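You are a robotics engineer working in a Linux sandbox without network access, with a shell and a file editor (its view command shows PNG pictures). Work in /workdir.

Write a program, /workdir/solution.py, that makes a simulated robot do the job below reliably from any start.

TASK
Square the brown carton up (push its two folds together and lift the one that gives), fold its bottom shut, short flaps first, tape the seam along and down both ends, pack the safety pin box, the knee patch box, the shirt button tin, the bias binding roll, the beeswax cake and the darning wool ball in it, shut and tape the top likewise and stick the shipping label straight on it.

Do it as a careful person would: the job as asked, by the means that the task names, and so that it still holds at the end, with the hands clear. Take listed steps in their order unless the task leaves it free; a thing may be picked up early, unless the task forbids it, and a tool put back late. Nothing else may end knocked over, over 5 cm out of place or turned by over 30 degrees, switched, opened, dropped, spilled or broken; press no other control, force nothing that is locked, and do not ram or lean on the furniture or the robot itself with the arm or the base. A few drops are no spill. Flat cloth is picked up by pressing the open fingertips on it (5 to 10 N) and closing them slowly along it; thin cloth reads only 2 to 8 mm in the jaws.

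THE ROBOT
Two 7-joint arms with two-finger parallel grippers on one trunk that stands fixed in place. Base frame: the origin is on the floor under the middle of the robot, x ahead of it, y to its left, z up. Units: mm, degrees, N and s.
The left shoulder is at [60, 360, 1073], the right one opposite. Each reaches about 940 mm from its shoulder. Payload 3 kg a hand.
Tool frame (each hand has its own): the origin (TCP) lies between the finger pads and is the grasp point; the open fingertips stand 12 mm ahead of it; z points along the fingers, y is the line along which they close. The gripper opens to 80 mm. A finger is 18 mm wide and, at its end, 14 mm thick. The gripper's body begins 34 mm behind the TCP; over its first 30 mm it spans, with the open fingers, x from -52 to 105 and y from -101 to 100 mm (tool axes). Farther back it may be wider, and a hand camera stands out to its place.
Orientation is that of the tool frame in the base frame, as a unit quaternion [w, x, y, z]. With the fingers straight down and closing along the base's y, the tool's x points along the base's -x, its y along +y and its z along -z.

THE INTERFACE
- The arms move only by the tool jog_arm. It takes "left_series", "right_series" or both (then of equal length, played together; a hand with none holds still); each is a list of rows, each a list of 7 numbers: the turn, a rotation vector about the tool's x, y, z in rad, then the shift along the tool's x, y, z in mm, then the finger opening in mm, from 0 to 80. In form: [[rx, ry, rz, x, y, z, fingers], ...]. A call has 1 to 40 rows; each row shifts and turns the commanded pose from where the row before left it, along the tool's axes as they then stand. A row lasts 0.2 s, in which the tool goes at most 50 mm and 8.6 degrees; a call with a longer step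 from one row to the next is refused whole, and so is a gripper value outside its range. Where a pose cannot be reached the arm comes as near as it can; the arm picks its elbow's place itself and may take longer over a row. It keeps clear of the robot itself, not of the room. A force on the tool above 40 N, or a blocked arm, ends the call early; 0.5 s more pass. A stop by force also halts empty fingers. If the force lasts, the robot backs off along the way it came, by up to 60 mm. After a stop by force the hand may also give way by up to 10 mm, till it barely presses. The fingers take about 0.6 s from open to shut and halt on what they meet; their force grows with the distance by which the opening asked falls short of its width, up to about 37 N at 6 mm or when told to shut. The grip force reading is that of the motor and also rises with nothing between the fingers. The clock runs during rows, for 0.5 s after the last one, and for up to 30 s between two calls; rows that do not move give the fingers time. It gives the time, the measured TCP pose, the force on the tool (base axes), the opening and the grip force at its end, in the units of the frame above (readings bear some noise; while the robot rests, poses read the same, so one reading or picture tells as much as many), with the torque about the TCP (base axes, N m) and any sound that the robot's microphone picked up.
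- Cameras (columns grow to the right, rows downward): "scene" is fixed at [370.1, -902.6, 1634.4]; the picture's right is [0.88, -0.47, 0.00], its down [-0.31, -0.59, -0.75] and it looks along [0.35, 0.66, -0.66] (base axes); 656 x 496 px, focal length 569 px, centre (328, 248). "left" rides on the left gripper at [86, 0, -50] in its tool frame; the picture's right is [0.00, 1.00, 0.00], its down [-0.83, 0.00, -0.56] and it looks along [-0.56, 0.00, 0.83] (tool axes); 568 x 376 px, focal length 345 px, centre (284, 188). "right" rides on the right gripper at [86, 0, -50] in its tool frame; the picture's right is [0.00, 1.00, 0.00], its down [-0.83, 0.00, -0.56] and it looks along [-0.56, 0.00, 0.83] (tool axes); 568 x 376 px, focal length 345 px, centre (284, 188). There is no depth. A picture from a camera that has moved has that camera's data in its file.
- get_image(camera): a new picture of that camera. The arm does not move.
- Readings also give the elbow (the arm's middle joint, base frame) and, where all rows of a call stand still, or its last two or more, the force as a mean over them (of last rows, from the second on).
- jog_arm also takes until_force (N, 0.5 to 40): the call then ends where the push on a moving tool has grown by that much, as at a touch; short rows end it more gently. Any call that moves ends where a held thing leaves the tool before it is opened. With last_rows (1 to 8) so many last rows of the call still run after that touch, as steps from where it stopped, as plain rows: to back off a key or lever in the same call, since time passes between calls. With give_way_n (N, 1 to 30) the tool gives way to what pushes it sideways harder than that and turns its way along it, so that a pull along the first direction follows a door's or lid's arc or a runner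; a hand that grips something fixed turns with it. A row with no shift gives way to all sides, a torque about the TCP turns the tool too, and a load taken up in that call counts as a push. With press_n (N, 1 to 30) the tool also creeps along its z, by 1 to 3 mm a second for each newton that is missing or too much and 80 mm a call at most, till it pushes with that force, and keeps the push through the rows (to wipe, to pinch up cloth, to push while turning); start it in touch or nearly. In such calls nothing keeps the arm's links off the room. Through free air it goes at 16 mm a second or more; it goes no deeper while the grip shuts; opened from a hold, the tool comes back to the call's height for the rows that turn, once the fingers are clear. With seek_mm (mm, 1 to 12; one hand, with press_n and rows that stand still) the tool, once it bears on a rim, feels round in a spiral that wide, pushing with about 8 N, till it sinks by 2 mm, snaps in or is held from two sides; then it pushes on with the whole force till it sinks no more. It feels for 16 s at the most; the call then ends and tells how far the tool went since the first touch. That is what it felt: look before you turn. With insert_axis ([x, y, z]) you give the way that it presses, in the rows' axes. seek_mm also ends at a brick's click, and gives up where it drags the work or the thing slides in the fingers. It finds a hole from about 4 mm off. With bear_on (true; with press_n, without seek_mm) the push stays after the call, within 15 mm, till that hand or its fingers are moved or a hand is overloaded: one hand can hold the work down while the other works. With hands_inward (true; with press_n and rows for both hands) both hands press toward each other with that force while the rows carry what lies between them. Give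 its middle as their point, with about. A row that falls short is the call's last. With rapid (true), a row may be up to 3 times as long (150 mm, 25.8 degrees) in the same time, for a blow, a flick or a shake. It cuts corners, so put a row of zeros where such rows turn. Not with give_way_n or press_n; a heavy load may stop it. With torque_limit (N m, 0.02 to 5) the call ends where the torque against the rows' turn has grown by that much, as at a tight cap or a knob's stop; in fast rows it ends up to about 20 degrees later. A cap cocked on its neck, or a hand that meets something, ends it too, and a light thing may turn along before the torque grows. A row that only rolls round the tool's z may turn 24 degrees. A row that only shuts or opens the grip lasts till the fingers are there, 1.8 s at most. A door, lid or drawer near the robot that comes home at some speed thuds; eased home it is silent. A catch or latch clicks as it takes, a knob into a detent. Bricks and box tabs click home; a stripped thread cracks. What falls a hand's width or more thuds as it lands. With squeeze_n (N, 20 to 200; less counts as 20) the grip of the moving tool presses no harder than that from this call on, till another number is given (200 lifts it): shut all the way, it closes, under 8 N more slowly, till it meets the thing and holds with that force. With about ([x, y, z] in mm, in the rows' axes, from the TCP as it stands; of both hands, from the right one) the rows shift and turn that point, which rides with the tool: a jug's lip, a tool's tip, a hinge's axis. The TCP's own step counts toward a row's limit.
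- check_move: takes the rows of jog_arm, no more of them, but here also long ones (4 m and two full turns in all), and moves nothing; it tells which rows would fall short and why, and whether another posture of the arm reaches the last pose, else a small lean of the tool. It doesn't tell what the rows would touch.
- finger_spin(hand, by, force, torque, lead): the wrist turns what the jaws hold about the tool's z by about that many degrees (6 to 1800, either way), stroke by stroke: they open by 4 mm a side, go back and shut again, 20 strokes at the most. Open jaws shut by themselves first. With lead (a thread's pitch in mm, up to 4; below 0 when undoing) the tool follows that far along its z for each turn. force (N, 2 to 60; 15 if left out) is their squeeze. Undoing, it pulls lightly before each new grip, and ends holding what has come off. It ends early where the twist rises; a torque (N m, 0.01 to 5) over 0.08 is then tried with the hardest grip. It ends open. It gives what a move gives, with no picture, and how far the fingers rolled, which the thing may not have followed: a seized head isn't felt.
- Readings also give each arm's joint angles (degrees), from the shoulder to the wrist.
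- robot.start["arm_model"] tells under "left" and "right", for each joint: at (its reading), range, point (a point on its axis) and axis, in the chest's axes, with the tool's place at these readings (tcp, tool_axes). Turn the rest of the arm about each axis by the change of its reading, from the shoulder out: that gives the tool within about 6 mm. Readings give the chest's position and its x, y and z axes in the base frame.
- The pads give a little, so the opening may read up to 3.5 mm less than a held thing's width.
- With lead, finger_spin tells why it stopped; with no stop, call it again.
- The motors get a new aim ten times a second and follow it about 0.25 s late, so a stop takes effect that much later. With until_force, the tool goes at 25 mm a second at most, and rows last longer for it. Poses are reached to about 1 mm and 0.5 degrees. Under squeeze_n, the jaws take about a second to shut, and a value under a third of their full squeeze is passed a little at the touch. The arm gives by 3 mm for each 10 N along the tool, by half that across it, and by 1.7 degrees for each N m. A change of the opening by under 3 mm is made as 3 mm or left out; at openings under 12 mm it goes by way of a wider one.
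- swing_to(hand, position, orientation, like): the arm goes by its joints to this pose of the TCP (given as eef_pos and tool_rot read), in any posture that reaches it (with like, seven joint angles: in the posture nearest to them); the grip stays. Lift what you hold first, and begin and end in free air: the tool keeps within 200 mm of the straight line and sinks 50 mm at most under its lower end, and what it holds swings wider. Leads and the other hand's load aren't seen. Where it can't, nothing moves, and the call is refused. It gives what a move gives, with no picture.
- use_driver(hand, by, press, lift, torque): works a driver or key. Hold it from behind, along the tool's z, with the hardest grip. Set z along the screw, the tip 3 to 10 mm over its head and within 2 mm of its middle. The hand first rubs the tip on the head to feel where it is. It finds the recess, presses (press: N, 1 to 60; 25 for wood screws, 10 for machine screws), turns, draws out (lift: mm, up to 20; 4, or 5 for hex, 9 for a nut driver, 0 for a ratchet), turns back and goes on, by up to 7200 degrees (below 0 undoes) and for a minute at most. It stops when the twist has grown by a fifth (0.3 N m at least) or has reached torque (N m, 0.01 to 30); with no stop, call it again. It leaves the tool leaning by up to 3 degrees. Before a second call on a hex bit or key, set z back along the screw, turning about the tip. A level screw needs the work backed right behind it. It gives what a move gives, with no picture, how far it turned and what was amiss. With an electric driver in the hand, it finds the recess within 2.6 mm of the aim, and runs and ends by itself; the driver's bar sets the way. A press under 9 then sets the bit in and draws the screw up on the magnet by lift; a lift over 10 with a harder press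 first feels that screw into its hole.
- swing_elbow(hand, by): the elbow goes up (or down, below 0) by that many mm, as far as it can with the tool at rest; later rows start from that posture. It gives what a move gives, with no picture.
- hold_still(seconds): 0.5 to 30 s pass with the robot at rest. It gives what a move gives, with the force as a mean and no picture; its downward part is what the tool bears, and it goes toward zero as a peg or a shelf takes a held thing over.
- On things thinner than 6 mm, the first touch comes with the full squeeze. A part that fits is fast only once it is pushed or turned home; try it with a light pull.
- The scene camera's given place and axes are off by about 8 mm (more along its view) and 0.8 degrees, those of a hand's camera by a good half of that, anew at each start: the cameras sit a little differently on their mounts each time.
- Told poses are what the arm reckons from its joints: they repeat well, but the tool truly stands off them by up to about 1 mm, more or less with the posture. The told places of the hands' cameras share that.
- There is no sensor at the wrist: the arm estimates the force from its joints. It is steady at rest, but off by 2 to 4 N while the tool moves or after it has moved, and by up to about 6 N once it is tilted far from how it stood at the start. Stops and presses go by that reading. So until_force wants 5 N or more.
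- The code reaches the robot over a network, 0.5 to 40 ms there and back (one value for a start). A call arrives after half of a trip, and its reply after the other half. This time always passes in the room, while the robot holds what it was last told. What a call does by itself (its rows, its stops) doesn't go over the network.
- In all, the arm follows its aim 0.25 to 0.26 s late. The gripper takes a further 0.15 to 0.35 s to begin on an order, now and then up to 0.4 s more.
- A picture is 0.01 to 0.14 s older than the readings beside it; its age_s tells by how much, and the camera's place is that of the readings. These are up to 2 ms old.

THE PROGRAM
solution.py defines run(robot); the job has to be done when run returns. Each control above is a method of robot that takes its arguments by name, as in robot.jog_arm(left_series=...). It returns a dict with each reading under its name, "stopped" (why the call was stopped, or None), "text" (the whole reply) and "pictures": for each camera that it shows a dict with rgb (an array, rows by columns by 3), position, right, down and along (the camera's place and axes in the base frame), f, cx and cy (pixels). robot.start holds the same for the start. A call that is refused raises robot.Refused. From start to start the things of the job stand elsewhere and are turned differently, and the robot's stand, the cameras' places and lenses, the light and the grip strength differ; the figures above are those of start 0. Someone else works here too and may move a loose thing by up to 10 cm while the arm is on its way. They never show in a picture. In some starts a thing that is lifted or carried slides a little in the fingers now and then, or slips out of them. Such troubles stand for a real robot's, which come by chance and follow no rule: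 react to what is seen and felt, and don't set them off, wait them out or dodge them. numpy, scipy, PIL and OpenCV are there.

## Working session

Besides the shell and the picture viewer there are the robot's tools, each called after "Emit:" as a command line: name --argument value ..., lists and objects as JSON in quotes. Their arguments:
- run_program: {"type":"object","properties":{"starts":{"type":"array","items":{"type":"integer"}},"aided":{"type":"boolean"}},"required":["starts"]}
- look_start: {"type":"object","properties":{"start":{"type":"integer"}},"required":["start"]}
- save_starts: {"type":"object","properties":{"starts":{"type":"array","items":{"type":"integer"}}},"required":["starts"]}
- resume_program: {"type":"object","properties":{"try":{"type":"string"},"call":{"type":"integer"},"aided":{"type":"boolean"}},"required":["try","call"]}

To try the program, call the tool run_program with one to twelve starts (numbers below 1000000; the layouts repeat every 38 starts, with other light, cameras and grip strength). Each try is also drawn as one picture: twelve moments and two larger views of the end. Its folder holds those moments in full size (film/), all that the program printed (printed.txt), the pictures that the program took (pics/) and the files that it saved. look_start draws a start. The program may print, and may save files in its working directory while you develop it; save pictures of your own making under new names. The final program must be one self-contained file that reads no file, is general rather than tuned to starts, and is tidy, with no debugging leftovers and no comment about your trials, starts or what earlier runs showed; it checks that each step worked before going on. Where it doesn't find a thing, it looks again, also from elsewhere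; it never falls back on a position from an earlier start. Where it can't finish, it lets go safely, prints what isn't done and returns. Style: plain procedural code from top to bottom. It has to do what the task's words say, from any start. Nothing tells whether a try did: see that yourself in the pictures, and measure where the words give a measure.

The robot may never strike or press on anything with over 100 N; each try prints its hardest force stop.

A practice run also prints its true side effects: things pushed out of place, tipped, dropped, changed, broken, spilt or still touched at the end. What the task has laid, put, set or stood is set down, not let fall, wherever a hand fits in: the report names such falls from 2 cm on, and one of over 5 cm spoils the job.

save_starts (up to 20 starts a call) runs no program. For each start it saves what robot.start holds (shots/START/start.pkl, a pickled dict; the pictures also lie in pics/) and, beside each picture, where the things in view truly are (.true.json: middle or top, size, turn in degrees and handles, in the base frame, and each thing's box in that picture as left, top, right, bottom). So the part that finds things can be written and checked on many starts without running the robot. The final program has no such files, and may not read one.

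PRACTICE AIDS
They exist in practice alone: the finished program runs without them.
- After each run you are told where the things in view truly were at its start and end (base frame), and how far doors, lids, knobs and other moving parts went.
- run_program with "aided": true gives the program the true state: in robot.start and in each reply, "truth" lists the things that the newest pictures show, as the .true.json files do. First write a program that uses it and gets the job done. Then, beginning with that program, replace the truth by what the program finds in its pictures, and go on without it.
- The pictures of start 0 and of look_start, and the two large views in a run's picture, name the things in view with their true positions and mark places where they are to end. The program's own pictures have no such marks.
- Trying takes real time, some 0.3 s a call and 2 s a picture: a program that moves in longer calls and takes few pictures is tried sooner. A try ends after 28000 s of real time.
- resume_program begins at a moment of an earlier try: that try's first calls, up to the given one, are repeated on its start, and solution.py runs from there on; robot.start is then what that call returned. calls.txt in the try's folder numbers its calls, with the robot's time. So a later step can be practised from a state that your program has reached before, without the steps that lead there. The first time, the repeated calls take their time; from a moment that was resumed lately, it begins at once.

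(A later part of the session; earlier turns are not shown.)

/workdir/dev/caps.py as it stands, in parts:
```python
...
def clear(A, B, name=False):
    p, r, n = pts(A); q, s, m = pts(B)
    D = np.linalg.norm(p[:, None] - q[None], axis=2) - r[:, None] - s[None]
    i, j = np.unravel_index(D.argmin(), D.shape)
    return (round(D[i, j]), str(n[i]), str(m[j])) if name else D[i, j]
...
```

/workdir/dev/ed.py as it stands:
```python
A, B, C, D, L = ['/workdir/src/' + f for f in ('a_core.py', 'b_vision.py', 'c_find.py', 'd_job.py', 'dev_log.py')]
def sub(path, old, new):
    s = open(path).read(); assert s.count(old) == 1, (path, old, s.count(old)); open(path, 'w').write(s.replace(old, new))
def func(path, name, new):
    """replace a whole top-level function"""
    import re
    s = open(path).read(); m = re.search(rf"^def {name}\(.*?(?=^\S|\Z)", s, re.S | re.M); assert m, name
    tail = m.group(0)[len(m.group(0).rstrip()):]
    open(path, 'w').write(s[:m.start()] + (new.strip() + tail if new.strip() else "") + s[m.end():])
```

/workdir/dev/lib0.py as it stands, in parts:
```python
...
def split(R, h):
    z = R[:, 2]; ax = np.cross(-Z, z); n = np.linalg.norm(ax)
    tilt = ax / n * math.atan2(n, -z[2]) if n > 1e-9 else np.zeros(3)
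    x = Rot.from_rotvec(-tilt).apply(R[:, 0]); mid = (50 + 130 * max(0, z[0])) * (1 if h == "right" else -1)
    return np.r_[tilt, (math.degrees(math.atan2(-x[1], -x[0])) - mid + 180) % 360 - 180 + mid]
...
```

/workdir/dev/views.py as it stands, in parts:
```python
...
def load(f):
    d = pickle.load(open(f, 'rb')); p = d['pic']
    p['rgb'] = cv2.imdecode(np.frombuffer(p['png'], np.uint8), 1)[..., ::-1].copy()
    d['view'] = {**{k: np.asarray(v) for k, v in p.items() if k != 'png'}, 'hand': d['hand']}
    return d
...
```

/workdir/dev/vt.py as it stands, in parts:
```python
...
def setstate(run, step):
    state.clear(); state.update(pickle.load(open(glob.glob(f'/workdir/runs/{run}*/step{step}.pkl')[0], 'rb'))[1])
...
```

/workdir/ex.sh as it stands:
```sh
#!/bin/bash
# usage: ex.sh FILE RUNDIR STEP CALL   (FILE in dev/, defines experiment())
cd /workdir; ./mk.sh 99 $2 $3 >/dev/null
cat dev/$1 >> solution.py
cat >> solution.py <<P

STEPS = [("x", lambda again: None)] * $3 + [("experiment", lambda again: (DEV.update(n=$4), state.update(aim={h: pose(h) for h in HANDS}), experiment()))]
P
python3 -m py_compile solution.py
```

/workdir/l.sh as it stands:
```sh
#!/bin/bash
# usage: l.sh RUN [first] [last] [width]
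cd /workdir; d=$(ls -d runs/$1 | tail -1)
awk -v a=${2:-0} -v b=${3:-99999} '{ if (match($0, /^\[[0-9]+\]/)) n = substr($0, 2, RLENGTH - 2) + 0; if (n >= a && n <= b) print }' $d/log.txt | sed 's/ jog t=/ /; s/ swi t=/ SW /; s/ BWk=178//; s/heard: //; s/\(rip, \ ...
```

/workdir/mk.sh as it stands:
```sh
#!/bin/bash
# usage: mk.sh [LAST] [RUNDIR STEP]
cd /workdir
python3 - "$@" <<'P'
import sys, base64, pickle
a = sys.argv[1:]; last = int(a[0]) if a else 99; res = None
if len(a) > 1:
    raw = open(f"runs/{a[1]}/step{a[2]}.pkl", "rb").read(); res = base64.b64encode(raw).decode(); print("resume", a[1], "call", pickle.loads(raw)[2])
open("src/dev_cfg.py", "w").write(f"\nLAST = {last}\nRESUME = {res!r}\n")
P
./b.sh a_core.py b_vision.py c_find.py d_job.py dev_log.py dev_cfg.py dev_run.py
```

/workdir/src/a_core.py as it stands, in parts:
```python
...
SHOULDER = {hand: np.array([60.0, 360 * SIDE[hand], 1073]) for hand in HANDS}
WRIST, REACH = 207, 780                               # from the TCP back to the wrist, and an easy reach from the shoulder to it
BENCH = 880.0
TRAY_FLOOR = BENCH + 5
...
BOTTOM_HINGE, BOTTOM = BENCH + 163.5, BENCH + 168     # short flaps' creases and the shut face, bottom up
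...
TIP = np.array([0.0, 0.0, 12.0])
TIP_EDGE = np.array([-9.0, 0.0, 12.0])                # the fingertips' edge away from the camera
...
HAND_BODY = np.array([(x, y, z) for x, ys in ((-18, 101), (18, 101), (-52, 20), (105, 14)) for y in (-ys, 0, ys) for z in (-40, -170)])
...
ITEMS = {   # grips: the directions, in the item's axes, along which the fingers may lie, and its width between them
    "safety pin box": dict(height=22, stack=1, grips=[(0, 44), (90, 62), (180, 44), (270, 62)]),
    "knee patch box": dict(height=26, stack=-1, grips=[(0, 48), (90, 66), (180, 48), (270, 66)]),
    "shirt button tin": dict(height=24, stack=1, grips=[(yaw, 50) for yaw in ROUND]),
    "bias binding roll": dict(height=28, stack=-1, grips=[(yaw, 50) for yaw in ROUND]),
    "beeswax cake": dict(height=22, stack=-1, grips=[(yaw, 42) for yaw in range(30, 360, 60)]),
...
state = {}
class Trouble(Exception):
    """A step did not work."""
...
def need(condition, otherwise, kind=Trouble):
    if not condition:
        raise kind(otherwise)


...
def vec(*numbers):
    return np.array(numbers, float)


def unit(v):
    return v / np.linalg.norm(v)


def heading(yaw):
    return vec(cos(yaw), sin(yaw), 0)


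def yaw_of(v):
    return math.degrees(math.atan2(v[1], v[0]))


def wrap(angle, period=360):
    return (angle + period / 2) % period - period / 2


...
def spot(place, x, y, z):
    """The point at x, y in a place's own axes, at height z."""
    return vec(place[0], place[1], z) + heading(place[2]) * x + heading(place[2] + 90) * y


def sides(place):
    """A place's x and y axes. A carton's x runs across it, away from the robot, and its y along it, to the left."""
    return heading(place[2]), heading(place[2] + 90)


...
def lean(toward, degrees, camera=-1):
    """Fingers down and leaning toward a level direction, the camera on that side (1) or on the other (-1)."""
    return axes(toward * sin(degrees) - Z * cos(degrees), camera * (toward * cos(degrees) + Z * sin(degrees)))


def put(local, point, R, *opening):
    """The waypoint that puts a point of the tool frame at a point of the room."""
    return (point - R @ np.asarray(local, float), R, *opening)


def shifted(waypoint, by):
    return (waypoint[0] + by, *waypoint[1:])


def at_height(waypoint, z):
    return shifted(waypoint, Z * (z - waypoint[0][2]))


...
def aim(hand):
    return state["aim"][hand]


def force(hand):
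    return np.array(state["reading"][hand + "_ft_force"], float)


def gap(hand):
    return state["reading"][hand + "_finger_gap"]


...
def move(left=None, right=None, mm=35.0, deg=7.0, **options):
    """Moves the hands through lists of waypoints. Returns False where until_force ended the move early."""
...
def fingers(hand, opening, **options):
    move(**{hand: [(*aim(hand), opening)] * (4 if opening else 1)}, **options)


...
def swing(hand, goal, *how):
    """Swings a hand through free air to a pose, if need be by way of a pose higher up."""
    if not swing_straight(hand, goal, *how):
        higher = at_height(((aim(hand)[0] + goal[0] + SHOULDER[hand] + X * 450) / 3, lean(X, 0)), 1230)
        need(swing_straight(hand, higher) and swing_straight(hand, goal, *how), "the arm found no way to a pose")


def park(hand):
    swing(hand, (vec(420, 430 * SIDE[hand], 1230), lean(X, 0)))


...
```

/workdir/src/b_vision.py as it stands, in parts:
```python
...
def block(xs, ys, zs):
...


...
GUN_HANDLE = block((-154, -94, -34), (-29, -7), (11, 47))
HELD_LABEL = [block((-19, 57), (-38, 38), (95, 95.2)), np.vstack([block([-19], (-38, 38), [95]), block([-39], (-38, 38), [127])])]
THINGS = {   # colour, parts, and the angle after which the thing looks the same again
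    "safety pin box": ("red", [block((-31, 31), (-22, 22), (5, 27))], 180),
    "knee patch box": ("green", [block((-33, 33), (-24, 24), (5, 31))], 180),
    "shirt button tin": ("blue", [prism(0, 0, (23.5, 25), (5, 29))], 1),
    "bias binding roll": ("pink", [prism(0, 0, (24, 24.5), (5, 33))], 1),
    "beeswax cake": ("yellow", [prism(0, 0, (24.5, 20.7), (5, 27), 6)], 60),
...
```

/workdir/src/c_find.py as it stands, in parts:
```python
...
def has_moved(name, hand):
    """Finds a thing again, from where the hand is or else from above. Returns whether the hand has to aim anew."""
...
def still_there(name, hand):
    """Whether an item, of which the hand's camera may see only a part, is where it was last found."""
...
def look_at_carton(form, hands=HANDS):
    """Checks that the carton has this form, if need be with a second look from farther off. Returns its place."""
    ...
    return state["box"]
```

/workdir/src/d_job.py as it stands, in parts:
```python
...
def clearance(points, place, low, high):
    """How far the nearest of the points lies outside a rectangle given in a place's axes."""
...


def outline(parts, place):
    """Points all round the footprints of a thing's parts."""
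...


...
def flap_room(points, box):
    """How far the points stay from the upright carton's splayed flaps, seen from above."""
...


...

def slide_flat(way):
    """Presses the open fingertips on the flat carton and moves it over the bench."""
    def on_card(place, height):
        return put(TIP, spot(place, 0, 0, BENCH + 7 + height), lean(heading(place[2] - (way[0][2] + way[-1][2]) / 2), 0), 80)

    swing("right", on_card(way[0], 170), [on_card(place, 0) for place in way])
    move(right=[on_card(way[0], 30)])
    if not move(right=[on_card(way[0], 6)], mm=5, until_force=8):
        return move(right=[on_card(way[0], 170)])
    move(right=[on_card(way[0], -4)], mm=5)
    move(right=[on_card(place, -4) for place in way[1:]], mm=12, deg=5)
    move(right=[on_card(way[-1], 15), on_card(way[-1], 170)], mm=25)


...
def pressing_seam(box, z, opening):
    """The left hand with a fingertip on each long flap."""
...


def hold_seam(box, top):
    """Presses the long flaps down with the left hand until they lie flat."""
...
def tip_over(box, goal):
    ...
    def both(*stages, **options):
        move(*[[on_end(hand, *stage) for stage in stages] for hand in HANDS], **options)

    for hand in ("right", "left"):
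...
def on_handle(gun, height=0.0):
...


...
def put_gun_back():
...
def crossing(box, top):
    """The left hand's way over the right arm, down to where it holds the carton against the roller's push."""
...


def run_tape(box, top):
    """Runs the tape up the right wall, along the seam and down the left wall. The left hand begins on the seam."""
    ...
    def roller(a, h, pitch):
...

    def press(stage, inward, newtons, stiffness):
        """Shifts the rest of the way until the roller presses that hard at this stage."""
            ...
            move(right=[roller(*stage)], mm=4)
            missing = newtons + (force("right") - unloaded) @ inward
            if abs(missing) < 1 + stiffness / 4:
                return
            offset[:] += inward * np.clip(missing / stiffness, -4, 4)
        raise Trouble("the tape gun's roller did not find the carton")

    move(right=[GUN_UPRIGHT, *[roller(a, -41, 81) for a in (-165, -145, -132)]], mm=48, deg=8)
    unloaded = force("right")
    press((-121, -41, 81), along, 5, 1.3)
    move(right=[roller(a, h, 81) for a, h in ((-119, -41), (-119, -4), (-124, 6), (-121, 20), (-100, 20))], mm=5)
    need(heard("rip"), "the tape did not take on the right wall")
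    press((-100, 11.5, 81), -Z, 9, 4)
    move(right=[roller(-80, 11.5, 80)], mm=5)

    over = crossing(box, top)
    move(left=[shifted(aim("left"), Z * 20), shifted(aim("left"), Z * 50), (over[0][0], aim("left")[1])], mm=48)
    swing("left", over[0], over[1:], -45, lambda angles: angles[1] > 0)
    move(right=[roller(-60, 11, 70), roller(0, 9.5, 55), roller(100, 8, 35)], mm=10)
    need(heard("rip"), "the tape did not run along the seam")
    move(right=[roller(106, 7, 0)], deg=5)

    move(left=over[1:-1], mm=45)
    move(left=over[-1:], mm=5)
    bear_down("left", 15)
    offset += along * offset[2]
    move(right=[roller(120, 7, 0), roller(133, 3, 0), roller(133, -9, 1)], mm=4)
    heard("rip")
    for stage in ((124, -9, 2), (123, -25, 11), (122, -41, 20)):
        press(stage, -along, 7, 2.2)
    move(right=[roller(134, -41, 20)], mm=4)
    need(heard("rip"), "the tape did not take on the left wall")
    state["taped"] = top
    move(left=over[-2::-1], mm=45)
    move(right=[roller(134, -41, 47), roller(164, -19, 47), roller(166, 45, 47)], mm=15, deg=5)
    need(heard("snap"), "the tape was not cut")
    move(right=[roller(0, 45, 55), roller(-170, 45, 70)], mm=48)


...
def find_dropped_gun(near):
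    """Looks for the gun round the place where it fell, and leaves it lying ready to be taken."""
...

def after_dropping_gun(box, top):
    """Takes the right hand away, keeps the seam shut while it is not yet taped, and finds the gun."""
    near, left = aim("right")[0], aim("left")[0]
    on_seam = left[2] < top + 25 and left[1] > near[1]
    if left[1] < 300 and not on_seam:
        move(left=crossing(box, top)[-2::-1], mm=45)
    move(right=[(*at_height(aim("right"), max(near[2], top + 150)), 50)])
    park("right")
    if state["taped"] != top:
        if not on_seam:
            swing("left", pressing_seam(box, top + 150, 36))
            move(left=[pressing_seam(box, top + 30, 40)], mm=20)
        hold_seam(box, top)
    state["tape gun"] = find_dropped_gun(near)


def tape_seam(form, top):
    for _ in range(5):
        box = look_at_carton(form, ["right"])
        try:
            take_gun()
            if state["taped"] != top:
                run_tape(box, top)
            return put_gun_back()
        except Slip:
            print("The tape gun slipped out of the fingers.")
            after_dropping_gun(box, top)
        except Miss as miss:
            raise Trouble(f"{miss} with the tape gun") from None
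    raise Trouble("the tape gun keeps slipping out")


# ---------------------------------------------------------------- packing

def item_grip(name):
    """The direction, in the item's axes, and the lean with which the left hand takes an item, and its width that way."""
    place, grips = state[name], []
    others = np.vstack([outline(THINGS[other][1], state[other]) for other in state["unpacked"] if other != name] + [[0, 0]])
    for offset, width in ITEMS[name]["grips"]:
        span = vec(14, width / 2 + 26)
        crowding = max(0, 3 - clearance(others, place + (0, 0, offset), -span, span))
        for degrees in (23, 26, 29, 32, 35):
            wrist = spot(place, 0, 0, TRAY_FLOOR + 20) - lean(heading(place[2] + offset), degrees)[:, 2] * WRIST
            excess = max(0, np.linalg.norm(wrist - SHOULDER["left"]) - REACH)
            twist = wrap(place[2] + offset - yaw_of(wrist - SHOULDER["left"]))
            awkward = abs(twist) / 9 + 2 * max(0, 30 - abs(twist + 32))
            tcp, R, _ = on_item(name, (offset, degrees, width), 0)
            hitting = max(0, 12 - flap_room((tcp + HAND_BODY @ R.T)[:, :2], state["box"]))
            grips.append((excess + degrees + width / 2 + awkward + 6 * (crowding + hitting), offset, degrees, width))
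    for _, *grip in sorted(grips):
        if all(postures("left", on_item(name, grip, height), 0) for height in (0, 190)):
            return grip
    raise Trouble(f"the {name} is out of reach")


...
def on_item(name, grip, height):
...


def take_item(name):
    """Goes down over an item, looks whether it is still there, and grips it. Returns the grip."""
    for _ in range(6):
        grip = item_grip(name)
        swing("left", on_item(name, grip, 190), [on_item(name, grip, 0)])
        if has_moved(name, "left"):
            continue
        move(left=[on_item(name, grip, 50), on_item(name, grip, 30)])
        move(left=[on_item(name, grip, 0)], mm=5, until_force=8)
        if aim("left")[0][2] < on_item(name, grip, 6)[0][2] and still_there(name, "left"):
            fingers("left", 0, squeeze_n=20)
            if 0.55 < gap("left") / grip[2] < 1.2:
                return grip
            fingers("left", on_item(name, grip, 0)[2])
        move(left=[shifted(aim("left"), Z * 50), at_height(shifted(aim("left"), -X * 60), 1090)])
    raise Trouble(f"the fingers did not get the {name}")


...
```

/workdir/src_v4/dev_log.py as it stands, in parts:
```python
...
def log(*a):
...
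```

```bash
cd /workdir && ./l.sh 093_start74 0 9999 220 | tail -22; cat dev/vt.py; cat dev/dry.py | head -80
```

```text
[328] fold_shut:1004 714 |l 585,74,1024.1 F=1.7,1.9,0.5 g=52.1
[329] fold_shut:1005 715 |r 582,-98,1005.2 F=-0.8,-0.8,-1.7 g=14.3
[330] fold_shut:1006 719 |r 582,-303,1142.3 F=0.2,0.3,0.4 g=79.8
[331] hold_seam:964 721 |l 585,74,991.2 F=0.2,-0.2,8.8 g=35.3
[332] bear_down:950 722 |l 586,74,989.8 F=0.2,-0.5,8.7 g=35.3
[333] bear_down:950 723 |l 586,74,989.5 F=0.2,-2.6,11.0 g=35.3
[334] bear_down:950 724 |l 586,74,989.4 F=-0.5,-0.7,11.9 g=35.3
[335] bear_down:950 724 |l 585,74,989.2 F=-0.6,-2.4,13.2 g=35.3
==== 13 taping the top call 335 cpu 47 [599.6   1.2   6.2]
[336] views_of_carton:700 SW 726 |l 585,74,989.1 F=-0.7,-2.1,14.0 g=35.3 |r 618,-204,1204.1 F=0.9,0.4,0.1 g=79.8 q=5,2,8,97,10,80,-84
[337] views_of_carton:701 photo right
[338] views_of_carton:700 SW 728 |l 585,74,989.1 F=-0.4,0.2,12.7 g=35.3 |r 466,-157,1203.6 F=0.8,0.0,-0.7 g=79.8 q=24,-25,1,127,5,68,-26
[339] views_of_carton:701 photo right
   fit shut [599.6   1.2   6.2] -> [594.9   0.8   8.1] shear 89.6 share 0.91 [88. 88. 90. 88.]
[340] take_gun:1104 SW 730 |l 585,74,989.0 F=-1.2,0.4,14.2 g=35.3 |r 515,-336,1113.6 F=-0.2,0.7,0.9 g=79.8 q=18,-18,-13,131,-4,67,7
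[341] has_moved:587 photo right
   find tape gun [ 5.694e+02 -3.618e+02 -5.000e-01] true None
[342] take_gun:1104 SW 732 |l 585,74,989.0 F=-1.1,0.2,13.6 g=35.3 |r 524,-379,1113.7 F=0.6,-0.6,-0.6 g=79.8 q=25,-18,-25,130,-8,67,5
[343] has_moved:587 photo right
   find tape gun [ 569.3 -361.3   -0.9] true None
[344] take_gun:1108 735 |l 586,75,991.2 F=-2.3,-2.9,5.8 g=35.8 |r 524,-378,967.4 F=0.8,-1.0,-0.6 g=39.8 <stopped in row 5 (right hand): the force on the tool passed its limit at 160 N (the readings are from after the sto
TROUBLE a hand met something with the tape gun ['do:1494', 'tape_top:1466']
import sys, glob, pickle; sys.path.insert(0,'/workdir/dev')
from views import load, sheet
exec("".join(open('/workdir/src/' + f).read() for f in ('a_core.py', 'b_vision.py', 'c_find.py', 'd_job.py')))
np.set_printoptions(precision=2, suppress=True, linewidth=200)
def getv(run, n, opening=80):
    d = load(glob.glob(f'/workdir/runs/{run}*/views/{n:03d}.pkl')[0]); return coloured(d['view'], d['reading'].get(d['hand'] + '_finger_gap', opening)), d
def setstate(run, step):
    state.clear(); state.update(pickle.load(open(glob.glob(f'/workdir/runs/{run}*/step{step}.pkl')[0], 'rb'))[1])
def draw(view, parts, col=(255,0,255)):
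    im = view['rgb'].copy()
    for p in silhouette(view, parts)[2]: cv2.circle(im, (int(p[0]), int(p[1])), 1, col, -1)
    return im
import sys, glob, pickle, time; sys.path.insert(0, '/workdir/dev')
import kin, caps as CP, layouts as LY
exec("".join(open('/workdir/src/' + f).read() for f in ('a_core.py', 'b_vision.py', 'c_find.py', 'd_job.py')).replace('if abs(missing) < 1 + stiffness / 4:', 'if True:').replace('offset = -10 * along', 'offset = 0 * along'))
import os; exec(os.environ.get('SET', ''))
np.set_printoptions(precision=0, suppress=True, linewidth=200)
def grid(xs, ys, zs): return block(np.linspace(*xs), np.linspace(*ys), np.linspace(*zs))
HANDPTS = np.vstack([grid((-18, 18, 2), (-101, 101, 9), (-107, -34, 3)), grid((-52, -27, 2), (-20, 20, 2), (-80, -44, 2)), block([72], (-13, 13), (-49, -81)), block([105], (-13, 13), (-62, -81))])
GUNPTS = np.vstack([GUN_ROLL[::2], GUN_ROLLER[::2], GUN_HANDLE]); GUNPTS = np.column_stack([-45 - GUNPTS[:, 0], GUNPTS[:, 1] + 18, 43.5 - GUNPTS[:, 2]])
def layout(s):
    T = LY.things(s)
    for f in glob.glob(f'/workdir/runs/*_start*/step1.pkl'):
        if int(f.split('_start')[1].split('/')[0]) % 38 == s and os.path.exists(f.replace('step1', 'step0')): T.update(pickle.load(open(f, 'rb'))[3])
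    if 'order tray' not in T:
        P = np.array([T[i]['centre'][:2] for i in ITEMS]); u = np.linalg.svd(P - P.mean(0))[2][0]
        T['order tray'] = dict(centre=[*P.mean(0), 887], yaw=yaw_of(u), size=[300, 200, 14])
    lb = T.get('shipping label') or dict(centre=[655, -575, 955], yaw=-90); T['shipping label'] = lb
    if 'teal tape gun' not in T: T['teal tape gun'] = dict(centre=[lb['centre'][0] + 65, lb['centre'][1] + 150, 909], yaw=0)
    if 'brown carton' not in T: g = T['teal tape gun']['centre']; T['brown carton'] = dict(centre=[g[0] - 40, g[1] + 355, 885], yaw=-90)
    if 'label feeder' not in T: T['label feeder'] = dict(centre=[*spot((*lb['centre'][:2], lb['yaw'] + 90), 26, 0, 0)[:2], 917.5], yaw=lb['yaw'], size=[120, 118, 75])
    return T
class Fake:
    Refused = RuntimeError
    def __init__(self, s, T):
        self.start = pickle.load(open('/workdir/shots/0/start.pkl', 'rb')); self.s = s; self.T = T; self.log = {}
        self.q = {h: np.array(self.start[h + '_joint angles']) for h in HANDS}; self.cmd = {h: kin.fk(h, self.q[h])[:2] for h in HANDS}; self.g = {h: 80 for h in HANDS}
        self.obs = {n: (vec(*t['centre'][:2], t['yaw']), np.array(t['size'][:2]) / 2, t['centre'][2] + t['size'][2] / 2) for n, t in T.items() if 'size' in t and 'carton' not in n and 'gun' not in n and n != 'shipping label'}
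        g = T['teal tape gun']; g = vec(*g['centre'][:2], g['yaw'])
        for n, (x, y, hx, hy, top) in {'gun roll': (36.6, 9, 54, 54, 938), 'gun handle': (-94, -18, 60, 11, 927), 'gun nose': (115, -25, 38, 38, 935)}.items(): self.obs[n] = (vec(*spot(g, x, y, 0)[:2], g[2]), vec(hx, hy), top)
    def who(self):
        f = sys._getframe(1); w = []
        while f:
            if f.f_code.co_filename == '<string>' and f.f_code.co_name not in ('move', 'swing', 'swing_straight', 'swing_like', '<genexpr>', 'press', 'fingers', 'park', 'both', 'need', 'set_elbow', '<listcomp>'): w.append(f"{f.f_code.co_name}:{f.f_lineno - OFF}")
            f = f.f_back
        w = w or ['top']
        return w[0] + '@' + w[-1].split(':')[0][:8]
    def note(self, kind, v, extra=''):
        k = (self.w, kind)
        if k not in self.log or v < self.log[k][0]: self.log[k] = (v, extra)
    def judge(self, moving, carton=False):
        gun = "gun's home" in state
        C = {h: CP.caps(h, self.q[h], gun and h == 'right') for h in HANDS}
        d, a, b = CP.clear(C['left'], C['right'], True); self.note('arms', d + 5, a + '/' + b)
        for h in moving:
            r = kin.M[h]['range']; sl = np.minimum(self.q[h] - r[:, 0], r[:, 1] - self.q[h]); self.note('slack ' + h[0], sl.min() * 2, f'j{sl.argmin() + 1} {self.q[h]}')
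            p, R = self.cmd[h]; P, rad, nm = CP.pts({k: v for k, v in C[h].items() if k not in ('body', 'cam', 'fing', 'handle', 'roll')})
            H = np.vstack([HANDPTS] + ([GUNPTS] if gun and h == 'right' and R[2, 2] > -.95 else [])); P = np.vstack([P, p + H @ R.T]); rad = np.r_[rad, np.zeros(len(H))]; nm = np.r_[nm, ['hand'] * len(HANDPTS), ['gun'] * (len(H) - len(HANDPTS))]
            z = np.where(P[:, 0] + rad > state.get('edge', 0), P[:, 2] - rad - BENCH, 999); self.note('obs ' + h[0], z.min(), 'bench/' + nm[z.argmin()])
            P = np.vstack([P, p + block([0], (-50, 50), [12]) @ R.T]) if carton else P; rad = np.r_[rad, np.zeros(len(P) - len(rad))]; nm = np.r_[nm, ['tip'] * (len(P) - len(nm))]
            for n, (pl, half, top) in {**self.obs, **(state.get('cbox', {}) if carton else {})}.items():
                if 'gun' in n and (gun or 'gun' in self.w) or n == state.get('item') or n in state.get('gone', ()): continue
                L = (P[:, :2] - pl[:2]) @ np.array(sides(pl))[:, :2].T
                hd = np.linalg.norm(L, axis=1) - half[0] if n == 'gun roll' or half[0] == half[1] else np.linalg.norm(np.maximum(np.abs(L) - half, 0), axis=1) + np.minimum((np.abs(L) - half).max(1), 0)
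                vz = P[:, 2] - top; dd = np.where((hd > 0) & (vz > 0), np.hypot(hd, vz), np.maximum(hd, vz)) - rad; self.note('obs ' + h[0], dd.min(), n + '/' + nm[dd.argmin()])
    def reply(self):
        r = {'stopped': None, 'text': ''}
        for h in HANDS:
            x, y, z, w = Rotation.from_matrix(self.cmd[h][1]).as_quat()
            r.update({h + '_eef_pos': self.cmd[h][0], h + '_tool_rot': [w, x, y, z], h + '_ft_force': [0, 0, 14 + (h == 'left')], h + '_finger_gap': self.g[h], h + '_joint angles': self.q[h]})
        return r
    def jog_arm(self, **kw):
        self.w = self.who(); hs = [h for h in HANDS if h + '_series' in kw]; n = len(kw[hs[0] + '_series'])
        for i in range(n):
            for h in hs:
                row = kw[h + '_series'][i]; p, R = self.cmd[h]; self.cmd[h] = p + R @ row[3:6], R @ Rotation.from_rotvec(row[:3]).as_matrix(); self.g[h] = row[6]
                self.q[h], e, a = kin.ik(h, *self.cmd[h], self.q[h], 25, 1.0); self.note('REACH ' + h[0], 20 - 10 * max(e, a), str(self.q[h]))
            if i % 3 == 0 or i == n - 1: self.judge(hs)
        if VERB and any(v in self.w for v in VERB): print('  ', self.w, *[f"{h[0]} {self.cmd[h][0]} q{self.q[h]} e{arm_shape(h, self.q[h], self.cmd[h])[2]:.0f}" for h in hs])
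        return self.reply()
    def swing_to(self, hand, position, orientation, like):
        self.w = self.who(); w, x, y, z = orientation; self.cmd[hand] = np.array(position), Rotation.from_quat([x, y, z, w]).as_matrix()
        q0 = self.q[hand]; q1, e, a = kin.ik(hand, *self.cmd[hand], like); goal = self.cmd[hand]; w0 = self.w; self.w = 'SW ' + w0
        for k in np.linspace(0, 1, 9)[1:-1]:
            self.q[hand] = q0 + (q1 - q0) * k; self.cmd[hand] = kin.fk(hand, self.q[hand])[:2]; self.judge([hand], True)
        self.q[hand] = q1; self.cmd[hand] = goal; self.w = w0; self.note('REACH ' + hand[0], 20 - 10 * max(e, a), str(self.q[hand])); self.judge([hand])
        if VERB and any(v in self.w for v in VERB): print('  ', self.w, 'swing', hand[0], self.cmd[hand][0], self.q[hand], round(arm_shape(hand, self.q[hand], self.cmd[hand])[2]))
        return self.reply()
OFF = sum(len(open('/workdir/src/' + f).readlines()) for f in ('a_core.py', 'b_vision.py', 'c_find.py'))
def need(c, why, kind=None):
    if not c and 'posture' in why: r = state['robot']; r.w = r.who(); print('NO POSTURE', r.s, r.w); raise Trouble(why)
def heard(s): return True
```

```bash
cd /workdir && cat > /tmp/ed2.py <<'P'
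import sys; sys.path.insert(0,'dev')
from ed import *
func(D, "slide_flat", '''
def drag(hand, way):
    """Presses the fingertips on top of a thing and moves it along a way of poses that just touch it."""
    def off(waypoint, mm):
        return shifted(waypoint, -waypoint[1][:, 2] * mm)

    swing(hand, off(way[0], 170), way)
    move(**{hand: [off(way[0], 30)]})
    if move(**{hand: [off(way[0], 6)]}, mm=5, until_force=8):
        move(**{hand: [off(way[0], -4)]}, mm=5)
        move(**{hand: [off(waypoint, -4) for waypoint in way[1:]]}, mm=12, deg=5)
    move(**{hand: [off(aim(hand), 19), off(aim(hand), 174)]}, mm=25)


def roomier(place, room):
    """The nearest place within 40 mm at which the fingers have room round a thing, else the roomiest one."""
    places = [place + heading(yaw) * mm for mm in range(10, 41, 5) for yaw in range(0, 360, 15)]
    return max(places, key=lambda other: min(room(other), 10) - np.linalg.norm(other - place) / 10)
''')
sub(D, """            slide_flat(way)
""", """            middle = (way[0][2] + way[-1][2]) / 2
            drag("right", [put(TIP, spot(place, 0, 0, BENCH + 7), lean(heading(place[2] - middle), 0), 80) for place in way])
""")
func(D, "take_gun", '''
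def handle_room(gun):
    """How far the fingers stay from the label's feeder when they take the gun."""
    return clearance(outline([FEEDER], state["label"]), gun, vec(-60, -68), vec(-30, 32))


def take_gun():
    """Looks where the gun lies, draws it clear of the feeder if need be, and lifts it by its handle."""
    for _ in range(8):
        swing("right", on_handle(state["tape gun"], 190), [on_handle(state["tape gun"])])
        if has_moved("tape gun", "right"):
            continue
        gun = state["tape gun"]
        if handle_room(gun) < 0:
            state["tape gun"] = roomier(gun, handle_room)
            drag("right", [put(TIP, spot(place, 36.6, 9.1, BENCH + 54), lean(sides(gun)[1], 0), 70) for place in (gun, state["tape gun"])])
            continue
        move(right=[(*on_handle(gun, 70), 40), on_handle(gun, 50)])
        if move(right=[on_handle(gun)], mm=5, until_force=8):
            fingers("right", 0, squeeze_n=200)
            if 18 < gap("right") < 26:
                home = state.setdefault("gun's home", gun)
                return move(right=[on_handle(gun, 30), on_handle(gun, 130), on_handle((gun + home) / 2, 130), on_handle(home, 130)])
            fingers("right", 50)
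        move(right=[on_handle(gun, 190)])
    raise Trouble("the fingers did not get the tape gun")
''')
sub(B, """HELD_LABEL = [""", """FEEDER = block((-57, 86), (-59, 59), (0, 75))         # in the label's axes, with the label's overhanging end
HELD_LABEL = [""")
P
python3 /tmp/ed2.py; cat > /tmp/t1.py <<'P'
import sys; sys.path.insert(0,'/workdir/dev')
from vt import *
import os
seen = {}
for f in sorted(glob.glob('/workdir/runs/*/step1.pkl')):
    s = int(f.split('_start')[1].split('/')[0]) % 38
    st = pickle.load(open(f,'rb'))[1]
    if 'label' in st and st['label'] is not None and 'tape gun' in st: seen[s] = st
for s, st in sorted(seen.items()):
    state.clear(); state.update(st)
    print(s, state['tape gun'].round(), state['label'].round(), round(handle_room(state['tape gun'])))
setstate('093_start74', 13); g = vec(569.3,-361.3,-.9); print(state['label'], handle_room(g), roomier(g, handle_room))
P
python3 /tmp/t1.py
```

```text
0 [ 709. -440.   -1.] [ 649. -593.    7.] 20
1 [ 651. -435.    2.] [ 609. -586.  -21.] 10
2 [ 559. -368.    0.] [ 484. -509.   -0.] 13
3 [ 751. -332.   -5.] [ 722. -508.  -12.] 44
4 [ 651. -427.   -1.] [ 622. -604.   22.] 33
5 [ 684. -482.    3.] [ 573. -631.  -13.] 25
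6 [ 707. -340.   -2.] [ 691. -504.    2.] 36
7 [ 710. -368.    1.] [ 634. -509.    0.] 13
8 [ 729. -338.    7.] [ 669. -505.    1.] 30
9 [ 544. -435.   -2.] [ 505. -599.  -30.] 18
10 [ 608. -319.    0.] [ 558. -490.   18.] 27
11 [ 701. -275.   -2.] [ 603. -436.    1.] 33
12 [ 611. -321.    4.] [ 590. -507.   23.] 38
13 [ 616. -338.    7.] [ 583. -506.  -22.] 16
14 [ 559. -320.    0.] [ 484. -461.   -0.] 14
15 [ 596. -317.   -4.] [ 568. -487.   -7.] 42
16 [ 592. -420.    0.] [ 584. -606.   25.] 43
17 [ 722. -369.   -9.] [ 687. -559.   17.] 49
18 [ 647. -372.    4.] [ 578. -529.  -14.] 23
19 [ 659. -419.    0.] [ 541. -574.   -3.] 28
20 [ 660. -418.    1.] [ 585. -559.    0.] 13
21 [ 708. -471.    2.] [ 632. -611.    0.] 10
22 [ 622. -481.    5.] [ 511. -639.  -21.] 31
23 [ 628. -294.   -2.] [ 487. -450.    5.] 23
24 [ 718. -381.    3.] [ 671. -534.   -1.] 21
25 [ 668. -434.   -0.] [ 541. -579.   -2.] 21
26 [ 711. -419.   -1.] [ 700. -571.  -19.] 10
27 [ 710. -419.   -0.] [ 635. -561.    0.] 15
29 [ 716. -269.   -1.] [ 601. -431.  -21.] 39
30 [ 625. -423.   -3.] [ 487. -592.   -2.] 48
31 [ 660. -470.    1.] [ 585. -611.   -0.] 12
32 [ 608. -318.   -0.] [ 533. -461.    0.] 16
33 [ 567. -326.   -9.] [ 462. -504.  -13.] 62
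34 [ 772. -469.   -1.] [ 639. -642.   15.] 27
35 [ 657. -318.   -0.] [ 540. -461.    3.] 13
36 [ 560. -318.    0.] [ 484. -460.   -0.] 15
37 [ 758. -419.   -0.] [ 682. -560.   -0.] 14
[ 483.96 -460.21   -0.02] -13.061934468857253 [ 569.3 -321.3   -0.9]
```

```bash
cd /workdir && cat > /tmp/ed3.py <<'P'
import sys; sys.path.insert(0,'dev')
from ed import *
sub(D, "min(room(other), 10) - ", "min(room(other), 6) - ")
func(D, "item_grip", '''
def neighbours(name):
    """Points round the other items in the tray."""
    return np.vstack([outline(THINGS[other][1], state[other]) for other in state["unpacked"] if other != name] + [[0, 0]])


def finger_room(others, place, offset, width):
    """How far the other items stay from the open fingers round an item."""
    span = vec(14, width / 2 + 26)
    return clearance(others, place + (0, 0, offset), -span, span)


def item_grip(name):
    """The direction, in the item's axes, and the lean with which the left hand takes an item, and its width that way."""
    place, others, grips = state[name], neighbours(name), []
    for offset, width in ITEMS[name]["grips"]:
        crowding = max(0, 3 - finger_room(others, place, offset, width))
        for degrees in (23, 26, 29, 32, 35):
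            wrist = spot(place, 0, 0, TRAY_FLOOR + 20) - lean(heading(place[2] + offset), degrees)[:, 2] * WRIST
            excess = max(0, np.linalg.norm(wrist - SHOULDER["left"]) - REACH)
            twist = wrap(place[2] + offset - yaw_of(wrist - SHOULDER["left"]))
            awkward = abs(twist) / 9 + 2 * max(0, 30 - abs(twist + 32))
            tcp, R, _ = on_item(name, (offset, degrees, width), 0)
            hitting = max(0, 12 - flap_room((tcp + HAND_BODY @ R.T)[:, :2], state["box"]))
            grips.append((excess + degrees + width / 2 + awkward + 6 * (crowding + hitting), offset, degrees, width))
    for _, *grip in sorted(grips):
        if all(postures("left", on_item(name, grip, height), 0) for height in (0, 190)):
            return grip
    raise Trouble(f"the {name} is out of reach")
''')
func(D, "take_item", '''
def draw_clear(name, grip):
    """Draws an item away from a neighbour that is in the fingers' way. Returns whether there was one."""
    (offset, degrees, width), start, others = grip, state[name], neighbours(name)

    def room(place):
        body = outline(THINGS[name][1], place)
        apart = np.linalg.norm(body[::4, None] - others, axis=2).min()
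        inside = -max(clearance(point[None], state["tray"], vec(-146, -96), vec(146, 96)) for point in body[::10])
        return min(finger_room(others, place, offset, width), apart) + 3 * min(inside, 0)

    if finger_room(others, start, offset, width) > -3:
        return False
    state[name], R = roomier(start, room), lean(heading(start[2] + offset), degrees, 1)
    drag("left", [put(TIP_EDGE, spot(place, 0, 0, TRAY_FLOOR + ITEMS[name]["height"]), R, 14) for place in (start, state[name])])
    return True


def take_item(name):
    """Goes down over an item, looks whether it is still there, and grips it. Returns the grip."""
    for tries in range(8):
        grip = item_grip(name)
        swing("left", on_item(name, grip, 190), [on_item(name, grip, 0)])
        if has_moved(name, "left") or draw_clear(name, grip):
            continue
        move(left=[on_item(name, grip, 50), on_item(name, grip, 30)])
        move(left=[on_item(name, grip, 0)], mm=5, until_force=8)
        if aim("left")[0][2] < on_item(name, grip, 6)[0][2] and (tries > 3 or still_there(name, "left")):
            fingers("left", 0, squeeze_n=20)
            if 0.55 < gap("left") / grip[2] < 1.2:
                return grip
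            fingers("left", on_item(name, grip, 0)[2])
        move(left=[shifted(aim("left"), Z * 50), at_height(shifted(aim("left"), -X * 60), 1090)])
    raise Trouble(f"the fingers did not get the {name}")
''')
P
python3 /tmp/ed3.py; cat > /tmp/t1.py <<'P'
import sys; sys.path.insert(0,'/workdir/dev')
from vt import *
import os, time
seen = {}
for f in sorted(glob.glob('/workdir/runs/*/step10.pkl')):
    s = int(f.split('_start')[1].split('/')[0]) % 38
    st = pickle.load(open(f,'rb'))[1]
    if 'unpacked' in st and 'tray' in st and 'model' in st: seen[s] = st
postures = lambda *a: True
for s, st in sorted(seen.items()):
    state.clear(); state.update(st); out = []
    for n in list(ITEMS):
        g = item_grip(n); out.append(round(finger_room(neighbours(n), state[n], g[0], g[2]))); state['unpacked'].remove(n)
    print(s, out)
setstate('093_start59', 10); n = 'safety pin box'; print({k: state[k].round() for k in [*ITEMS, 'tray']})
state[n] = vec(860,179.5,-13.7); g = item_grip(n); print(g, finger_room(neighbours(n), state[n], g[0], g[2]))
drag = lambda h, w: print([x[0].round() for x in w])
t = time.time(); print(draw_clear(n, g), state[n], time.time() - t); g = item_grip(n); print(g, finger_room(neighbours(n), state[n], g[0], g[2]))
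P
python3 /tmp/t1.py
```

```text
0 [1, 8, 14, 54, 33, 770]
2 [19, 18, 13, 51, 31, 653]
3 [20, 18, 14, 50, 38, 703]
4 [20, 7, 14, 17, 18, 739]
6 [20, 19, 14, 56, 32, 593]
7 [1, 19, 13, 53, 30, 888]
9 [20, 18, 11, 55, 38, 688]
10 [19, 8, 12, 55, 32, 450]
11 [19, 18, 13, 57, 39, 836]
12 [20, 8, 10, 18, 19, 760]
13 [20, 19, 15, 37, 39, 647]
14 [19, 18, 13, 56, 37, 634]
15 [19, 18, 52, 14, 19, 586]
16 [20, 17, 13, 48, 39, 752]
17 [19, 18, 13, 54, 40, 644]
19 [1, 18, 12, 42, 43, 827]
20 [20, 18, 15, 16, 19, 737]
21 [20, 9, 14, 56, 38, 641]
22 [19, 18, 28, 25, 41, 602]
23 [19, 18, 13, 53, 33, 604]
24 [1, 8, 15, 52, 37, 608]
25 [20, 19, 16, 55, 35, 468]
30 [19, 18, 12, 56, 37, 692]
31 [20, 18, 11, 20, 18, 710]
32 [20, 8, 11, 38, 33, 748]
33 [20, 19, 14, 55, 30, 733]
35 [19, 18, 50, 17, 19, 602]
36 [19, 17, 13, 54, 39, 640]
{'safety pin box': array([875., 213., -14.]), 'knee patch box': array([787., 240., -21.]), 'shirt button tin': array([699., 268.,  -0.]), 'bias binding roll': array([848., 124.,  -0.]), 'beeswax cake': array([759., 151., -17.]), 'darning wool ball': array([672., 179.,   0.]), 'tray': array([772., 196., -17.])}
[0, 23, 44] -13.869006386578091Traceback (most recent call last):
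  File "/tmp/t1.py", line 18, in <module>
    t = time.time(); print(draw_clear(n, g), state[n], time.time() - t); g = item_grip(n); print(g, finger_room(neighbours(n), state[n], g[0], g[2]))
                           ~~~~~~~~~~^^^^^^
  File "<string>", line 1319, in draw_clear
  File "<string>", line 801, in drag
  File "<string>", line 303, in swing
  File "<string>", line 293, in swing_straight
  File "<string>", line 269, in comfort
  File "<string>", line 167, in joints
KeyError: 'reading'
```

```bash
cd /workdir && cat > /tmp/t1.py <<'P'
import sys; sys.path.insert(0,'/workdir/dev')
import vt
from vt import *
import os, time
setstate('093_start59', 10); n = 'safety pin box'
state[n] = vec(860,179.5,-13.7); g = item_grip(n); print(g, finger_room(neighbours(n), state[n], g[0], g[2]))
vt.drag = lambda h, w: print([x[0].round() for x in w])
t = time.time(); print(draw_clear(n, g), state[n], time.time() - t); g = item_grip(n); print(g, finger_room(neighbours(n), state[n], g[0], g[2]))
P
python3 /tmp/t1.py; sed -n '/^def run_tape/,/^def tip_gun/p' src/d_job.py | head -5; grep -n "def back_off" -A10 src/a_core.py; ./l.sh 093_start110 0 9999 200 | tail -32
```

```text
[0, 23, 44] -13.869006386578091
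[array([863., 179., 922.]), array([863., 204., 922.])]
True [860.  204.5 -13.7] 0.11625170707702637
[0, 23, 44] 8.8146285000702
def run_tape(box, top):
    """Runs the tape up the right wall, along the seam and down the left wall. The left hand begins on the seam."""
    across, along = sides(box)
    offset = -10 * along

312:def back_off(hand):
313-    """Opens the fingers, draws them back and lifts the hand."""
314-    fingers(hand, min(max(gap(hand) + 12, 30), 80))
315-    p, R = aim(hand)
316-    if p[2] < 1150:
317-        back = p - R[:, 2] * 60
318-        move(**{hand: [(back, R), at_height((back - unit(back - SHOULDER[hand]) * 40, R), 1160)]}, mm=20)
319-
320-
321-def face(hand, target, distance, R):
322-    """Turns a hand's camera on a point from that far off, or from as near to there as the arm reaches."""
[95] stand_on_end:884 199 |r 580,-214,976.5 F=1.2,1.1,-0.7 g=59.9
[96] pinch:866 200 |r 580,-215,976.8 F=2.0,1.2,0.2 g=3.4
[97] stand_on_end:886 205 |r 692,-157,1130.2 F=0.0,1.7,-0.1 g=3.4
[98] stand_on_end:887 207 |r 691,-158,1112.9 F=0.7,-0.4,4.0 g=3.4
[99] stand_on_end:888 209 |r 692,-158,1113.0 F=0.8,1.3,-0.5 g=30.2
[100] stand_on_end:889 210 |r 692,-157,1211.1 F=1.0,0.4,-0.8 g=30.2
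==== 3 folding the bottom call 100 cpu 21 [670.  -95.   -2.7]
[101] views_of_carton:700 SW 215 |r 536,-314,1253.6 F=1.0,1.7,0.4 g=30.2 q=3,-19,-0,114,7,78,-48
[102] views_of_carton:700 SW 218 |l 538,4,1253.4 F=-1.3,0.6,0.0 g=40.0 q=17,0,19,94,2,76,-14
[103] views_of_carton:702 photo left
[104] views_of_carton:702 photo right
   fit sleeve [670.  -95.   -2.7] -> [674.6 -95.3  -3.2] shear 36.1 share 0.97 [-1. -0. -1.  1.]
[105] park:308 SW 220 |r 420,-430,1230.1 F=0.3,0.7,-0.8 g=30.2 q=-11,-34,-0,128,0,86,-11
[106] take_near_flap:899 SW 222 |l 598,-75,1208.3 F=-2.6,1.8,-0.4 g=40.0 q=36,21,-1,73,12,79,-59
[107] take_near_flap:900 224 |l 599,-76,1147.1 F=-0.9,0.7,-0.7 g=44.0
[108] take_near_flap:901 225 |l 598,-76,1107.3 F=0.2,0.5,-0.5 g=44.0
[109] pinch:866 227 |l 599,-76,1107.3 F=0.6,0.7,-0.5 g=3.4
[110] push_square:914 SW 229 |r 596,-288,1205.2 F=2.3,-0.5,-0.1 g=30.2 q=4,-4,4,103,0,80,-25
[111] push_square:915 230 |r 614,-277,1110.5 F=0.5,-0.3,-1.0 g=60.2
[112] push_square:916 234 |r 667,-222,1105.8 F=0.8,0.9,-0.7 g=60.2
[113] fold_shut:990 238 |r 669,-191,1067.0 F=2.5,2.8,11.6 g=60.2
[114] fold_shut:992 240 |l 598,-76,1107.9 F=-0.8,0.8,-0.1 g=30.2 |r 669,-191,1066.5 F=1.6,3.0,11.1 g=60.2
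[115] fold_shut:995 244 |l 721,-5,1113.2 F=-0.9,1.0,0.0 g=79.8 |r 669,-191,1066.5 F=1.7,2.9,9.0 g=60.2
[116] fold_shut:996 249 |l 719,-87,1065.9 F=1.2,8.7,9.8 g=80.1 |r 669,-194,1064.6 F=0.7,-2.6,5.5 g=60.5
[117] fold_shut:998 251 |l 719,-91,1063.3 F=-0.4,5.2,6.9 g=80.1 |r 665,-254,1092.9 F=1.0,3.8,-2.5 g=60.2
[118] fold_shut:999 254 |l 718,-91,1063.2 F=0.0,3.8,6.6 g=80.1 |r 584,-188,1103.5 F=1.1,2.0,-1.4 g=50.4
[119] pinch:866 255 |l 718,-92,1063.2 F=-0.9,2.9,6.3 g=80.1 |r 584,-188,1104.2 F=1.3,0.8,2.5 g=3.4
[120] fold_shut:1001 259 |r 642,-192,1099.8 F=0.6,3.7,7.4 g=14.3 <stopped in row 17 (right hand): the force on the tool passed its limit at 44 N (the readings are from after the stop)>
   BACK OFF left
[121] back_off:313 261 |l 718,-92,1060.1 F=-2.6,0.7,2.5 g=79.8 |r 641,-192,1100.3 F=1.7,3.1,5.1 g=14.3
[122] back_off:317 262 |l 721,-79,1095.5 F=0.0,0.4,-0.6 g=79.8 |r 641,-192,1100.6 F=0.0,2.6,5.9 g=14.0 <left hand out of reach, approached as far as the arm can: row 3 (row 3: the arm is stretched; sh
TROUBLE a pose was out of reach ['do:1498', 'back_off:1612', 'back_off:317', 'move:219']
```

```bash
cd /workdir && cat > /tmp/ed4.py <<'P'
import sys; sys.path.insert(0,'dev')
from ed import *
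func(A, "back_off", '''
def back_off(hand):
    """Opens the fingers, draws them back as far as the arm can and lifts the hand."""
    fingers(hand, min(max(gap(hand) + 12, 30), 80))
    if aim(hand)[0][2] < 1150:
        with contextlib.suppress(Miss):
            move(**{hand: [shifted(aim(hand), -aim(hand)[1][:, 2] * 60)]}, mm=20)
        move(**{hand: [at_height(shifted(aim(hand), unit(SHOULDER[hand] - aim(hand)[0]) * 50), 1160)]}, mm=20)
''')
func(A, "heard", '''
def heard():
    """What the microphone has picked up since the last time of asking."""
    sounds, state["sounds"] = state["sounds"], ""
    return sounds
''')
sub(D, '''    """Runs the tape up the right wall, along the seam and down the left wall. The left hand begins on the seam."""
''', '''    """Runs the tape up the right wall, along the seam and down the left wall. The left hand begins on the seam.

    The seam counts as taped where the tape was heard to unroll on all three stretches, and to snap only at the end."""
''')
sub(D, '''    unloaded = force("right")
    press((-121, -41, 81), along, 5, 1.3)
    move(right=[roller(a, h, 81) for a, h in ((-119, -41), (-119, -4), (-124, 6), (-121, 20), (-100, 20))], mm=5)
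    need(heard("rip"), "the tape did not take on the right wall")
''', '''    unloaded, _ = force("right"), heard()
    press((-121, -41, 81), along, 5, 1.3)
    move(right=[roller(a, h, 81) for a, h in ((-117, -41), (-117, -4), (-124, 6), (-121, 20), (-100, 20))], mm=5)
    if "rip" not in heard():
        return move(right=[roller(-140, 25, 81)])
''')
sub(D, '''    need(heard("rip"), "the tape did not run along the seam")
    move(right=[roller(106, 7, 0)], deg=5)
''', '''    move(right=[roller(106, 7, 0)], deg=5)
    on_seam = heard()
''')
sub(D, '''    heard("rip")
    for stage in''', '''    heard()
    for stage in''')
sub(D, '''    need(heard("rip"), "the tape did not take on the left wall")
    state["taped"] = top
''', '''    if "rip" in heard() and "rip" in on_seam and "snap" not in on_seam:
        state["taped"] = top
''')
sub(D, '''    need(heard("snap"), "the tape was not cut")
''', '''    need("snap" in heard() or state["taped"] != top, "the tape was not cut")
''')
func(D, "after_dropping_gun", '''
def clear_of_seam(box, top):
    """Takes the empty right hand away, and first the left one where it reaches over the right arm."""
    right, left = aim("right")[0], aim("left")[0]
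    if left[1] < 300 and not (left[2] < top + 25 and left[1] > right[1]):
        move(left=crossing(box, top)[-2::-1], mm=45)
    move(right=[(*at_height(aim("right"), max(right[2], top + 150)), 50)])
    park("right")


def back_on_seam(box, top):
    """Holds the seam shut with the left hand while it is not yet taped."""
    if state["taped"] != top:
        if aim("left")[0][2] > top + 25:
            swing("left", pressing_seam(box, top + 150, 36))
            move(left=[pressing_seam(box, top + 30, 40)], mm=20)
        hold_seam(box, top)
''')
func(D, "tape_seam", '''
def tape_seam(form, top):
    """Tapes the seam, and does it again with a fresh grip where the tape did not take or the gun slipped out."""
    for _ in range(6):
        box = look_at_carton(form, ["right"])
        try:
            take_gun()
            if state["taped"] != top:
                run_tape(box, top)
            put_gun_back()
            if state["taped"] == top:
                return
            print("Once more: the tape did not take all the way.")
            back_on_seam(box, top)
        except Slip:
            print("Once more: the tape gun slipped out of the fingers.")
            near = aim("right")[0]
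            clear_of_seam(box, top)
            back_on_seam(box, top)
            state["tape gun"] = find_dropped_gun(near)
        except Miss as miss:
            raise Trouble(f"{miss} with the tape gun") from None
    raise Trouble("the tape does not take")
''')
P
python3 /tmp/ed4.py; cat > dev/e59.py <<'P'

def experiment():
    tape_seam("bottom up", BOTTOM)
    log("SECOND RUN"); state["taped"] = None
    back_on_seam(state["box"], BOTTOM)
    box = look_at_carton("bottom up", ["right"])
    take_gun(); run_tape(box, BOTTOM); put_gun_back(); log("taped", state["taped"])
    look_at_carton("bottom up")
P
./ex.sh e59.py 093_start61 4 93
```

```text
(no output)
```

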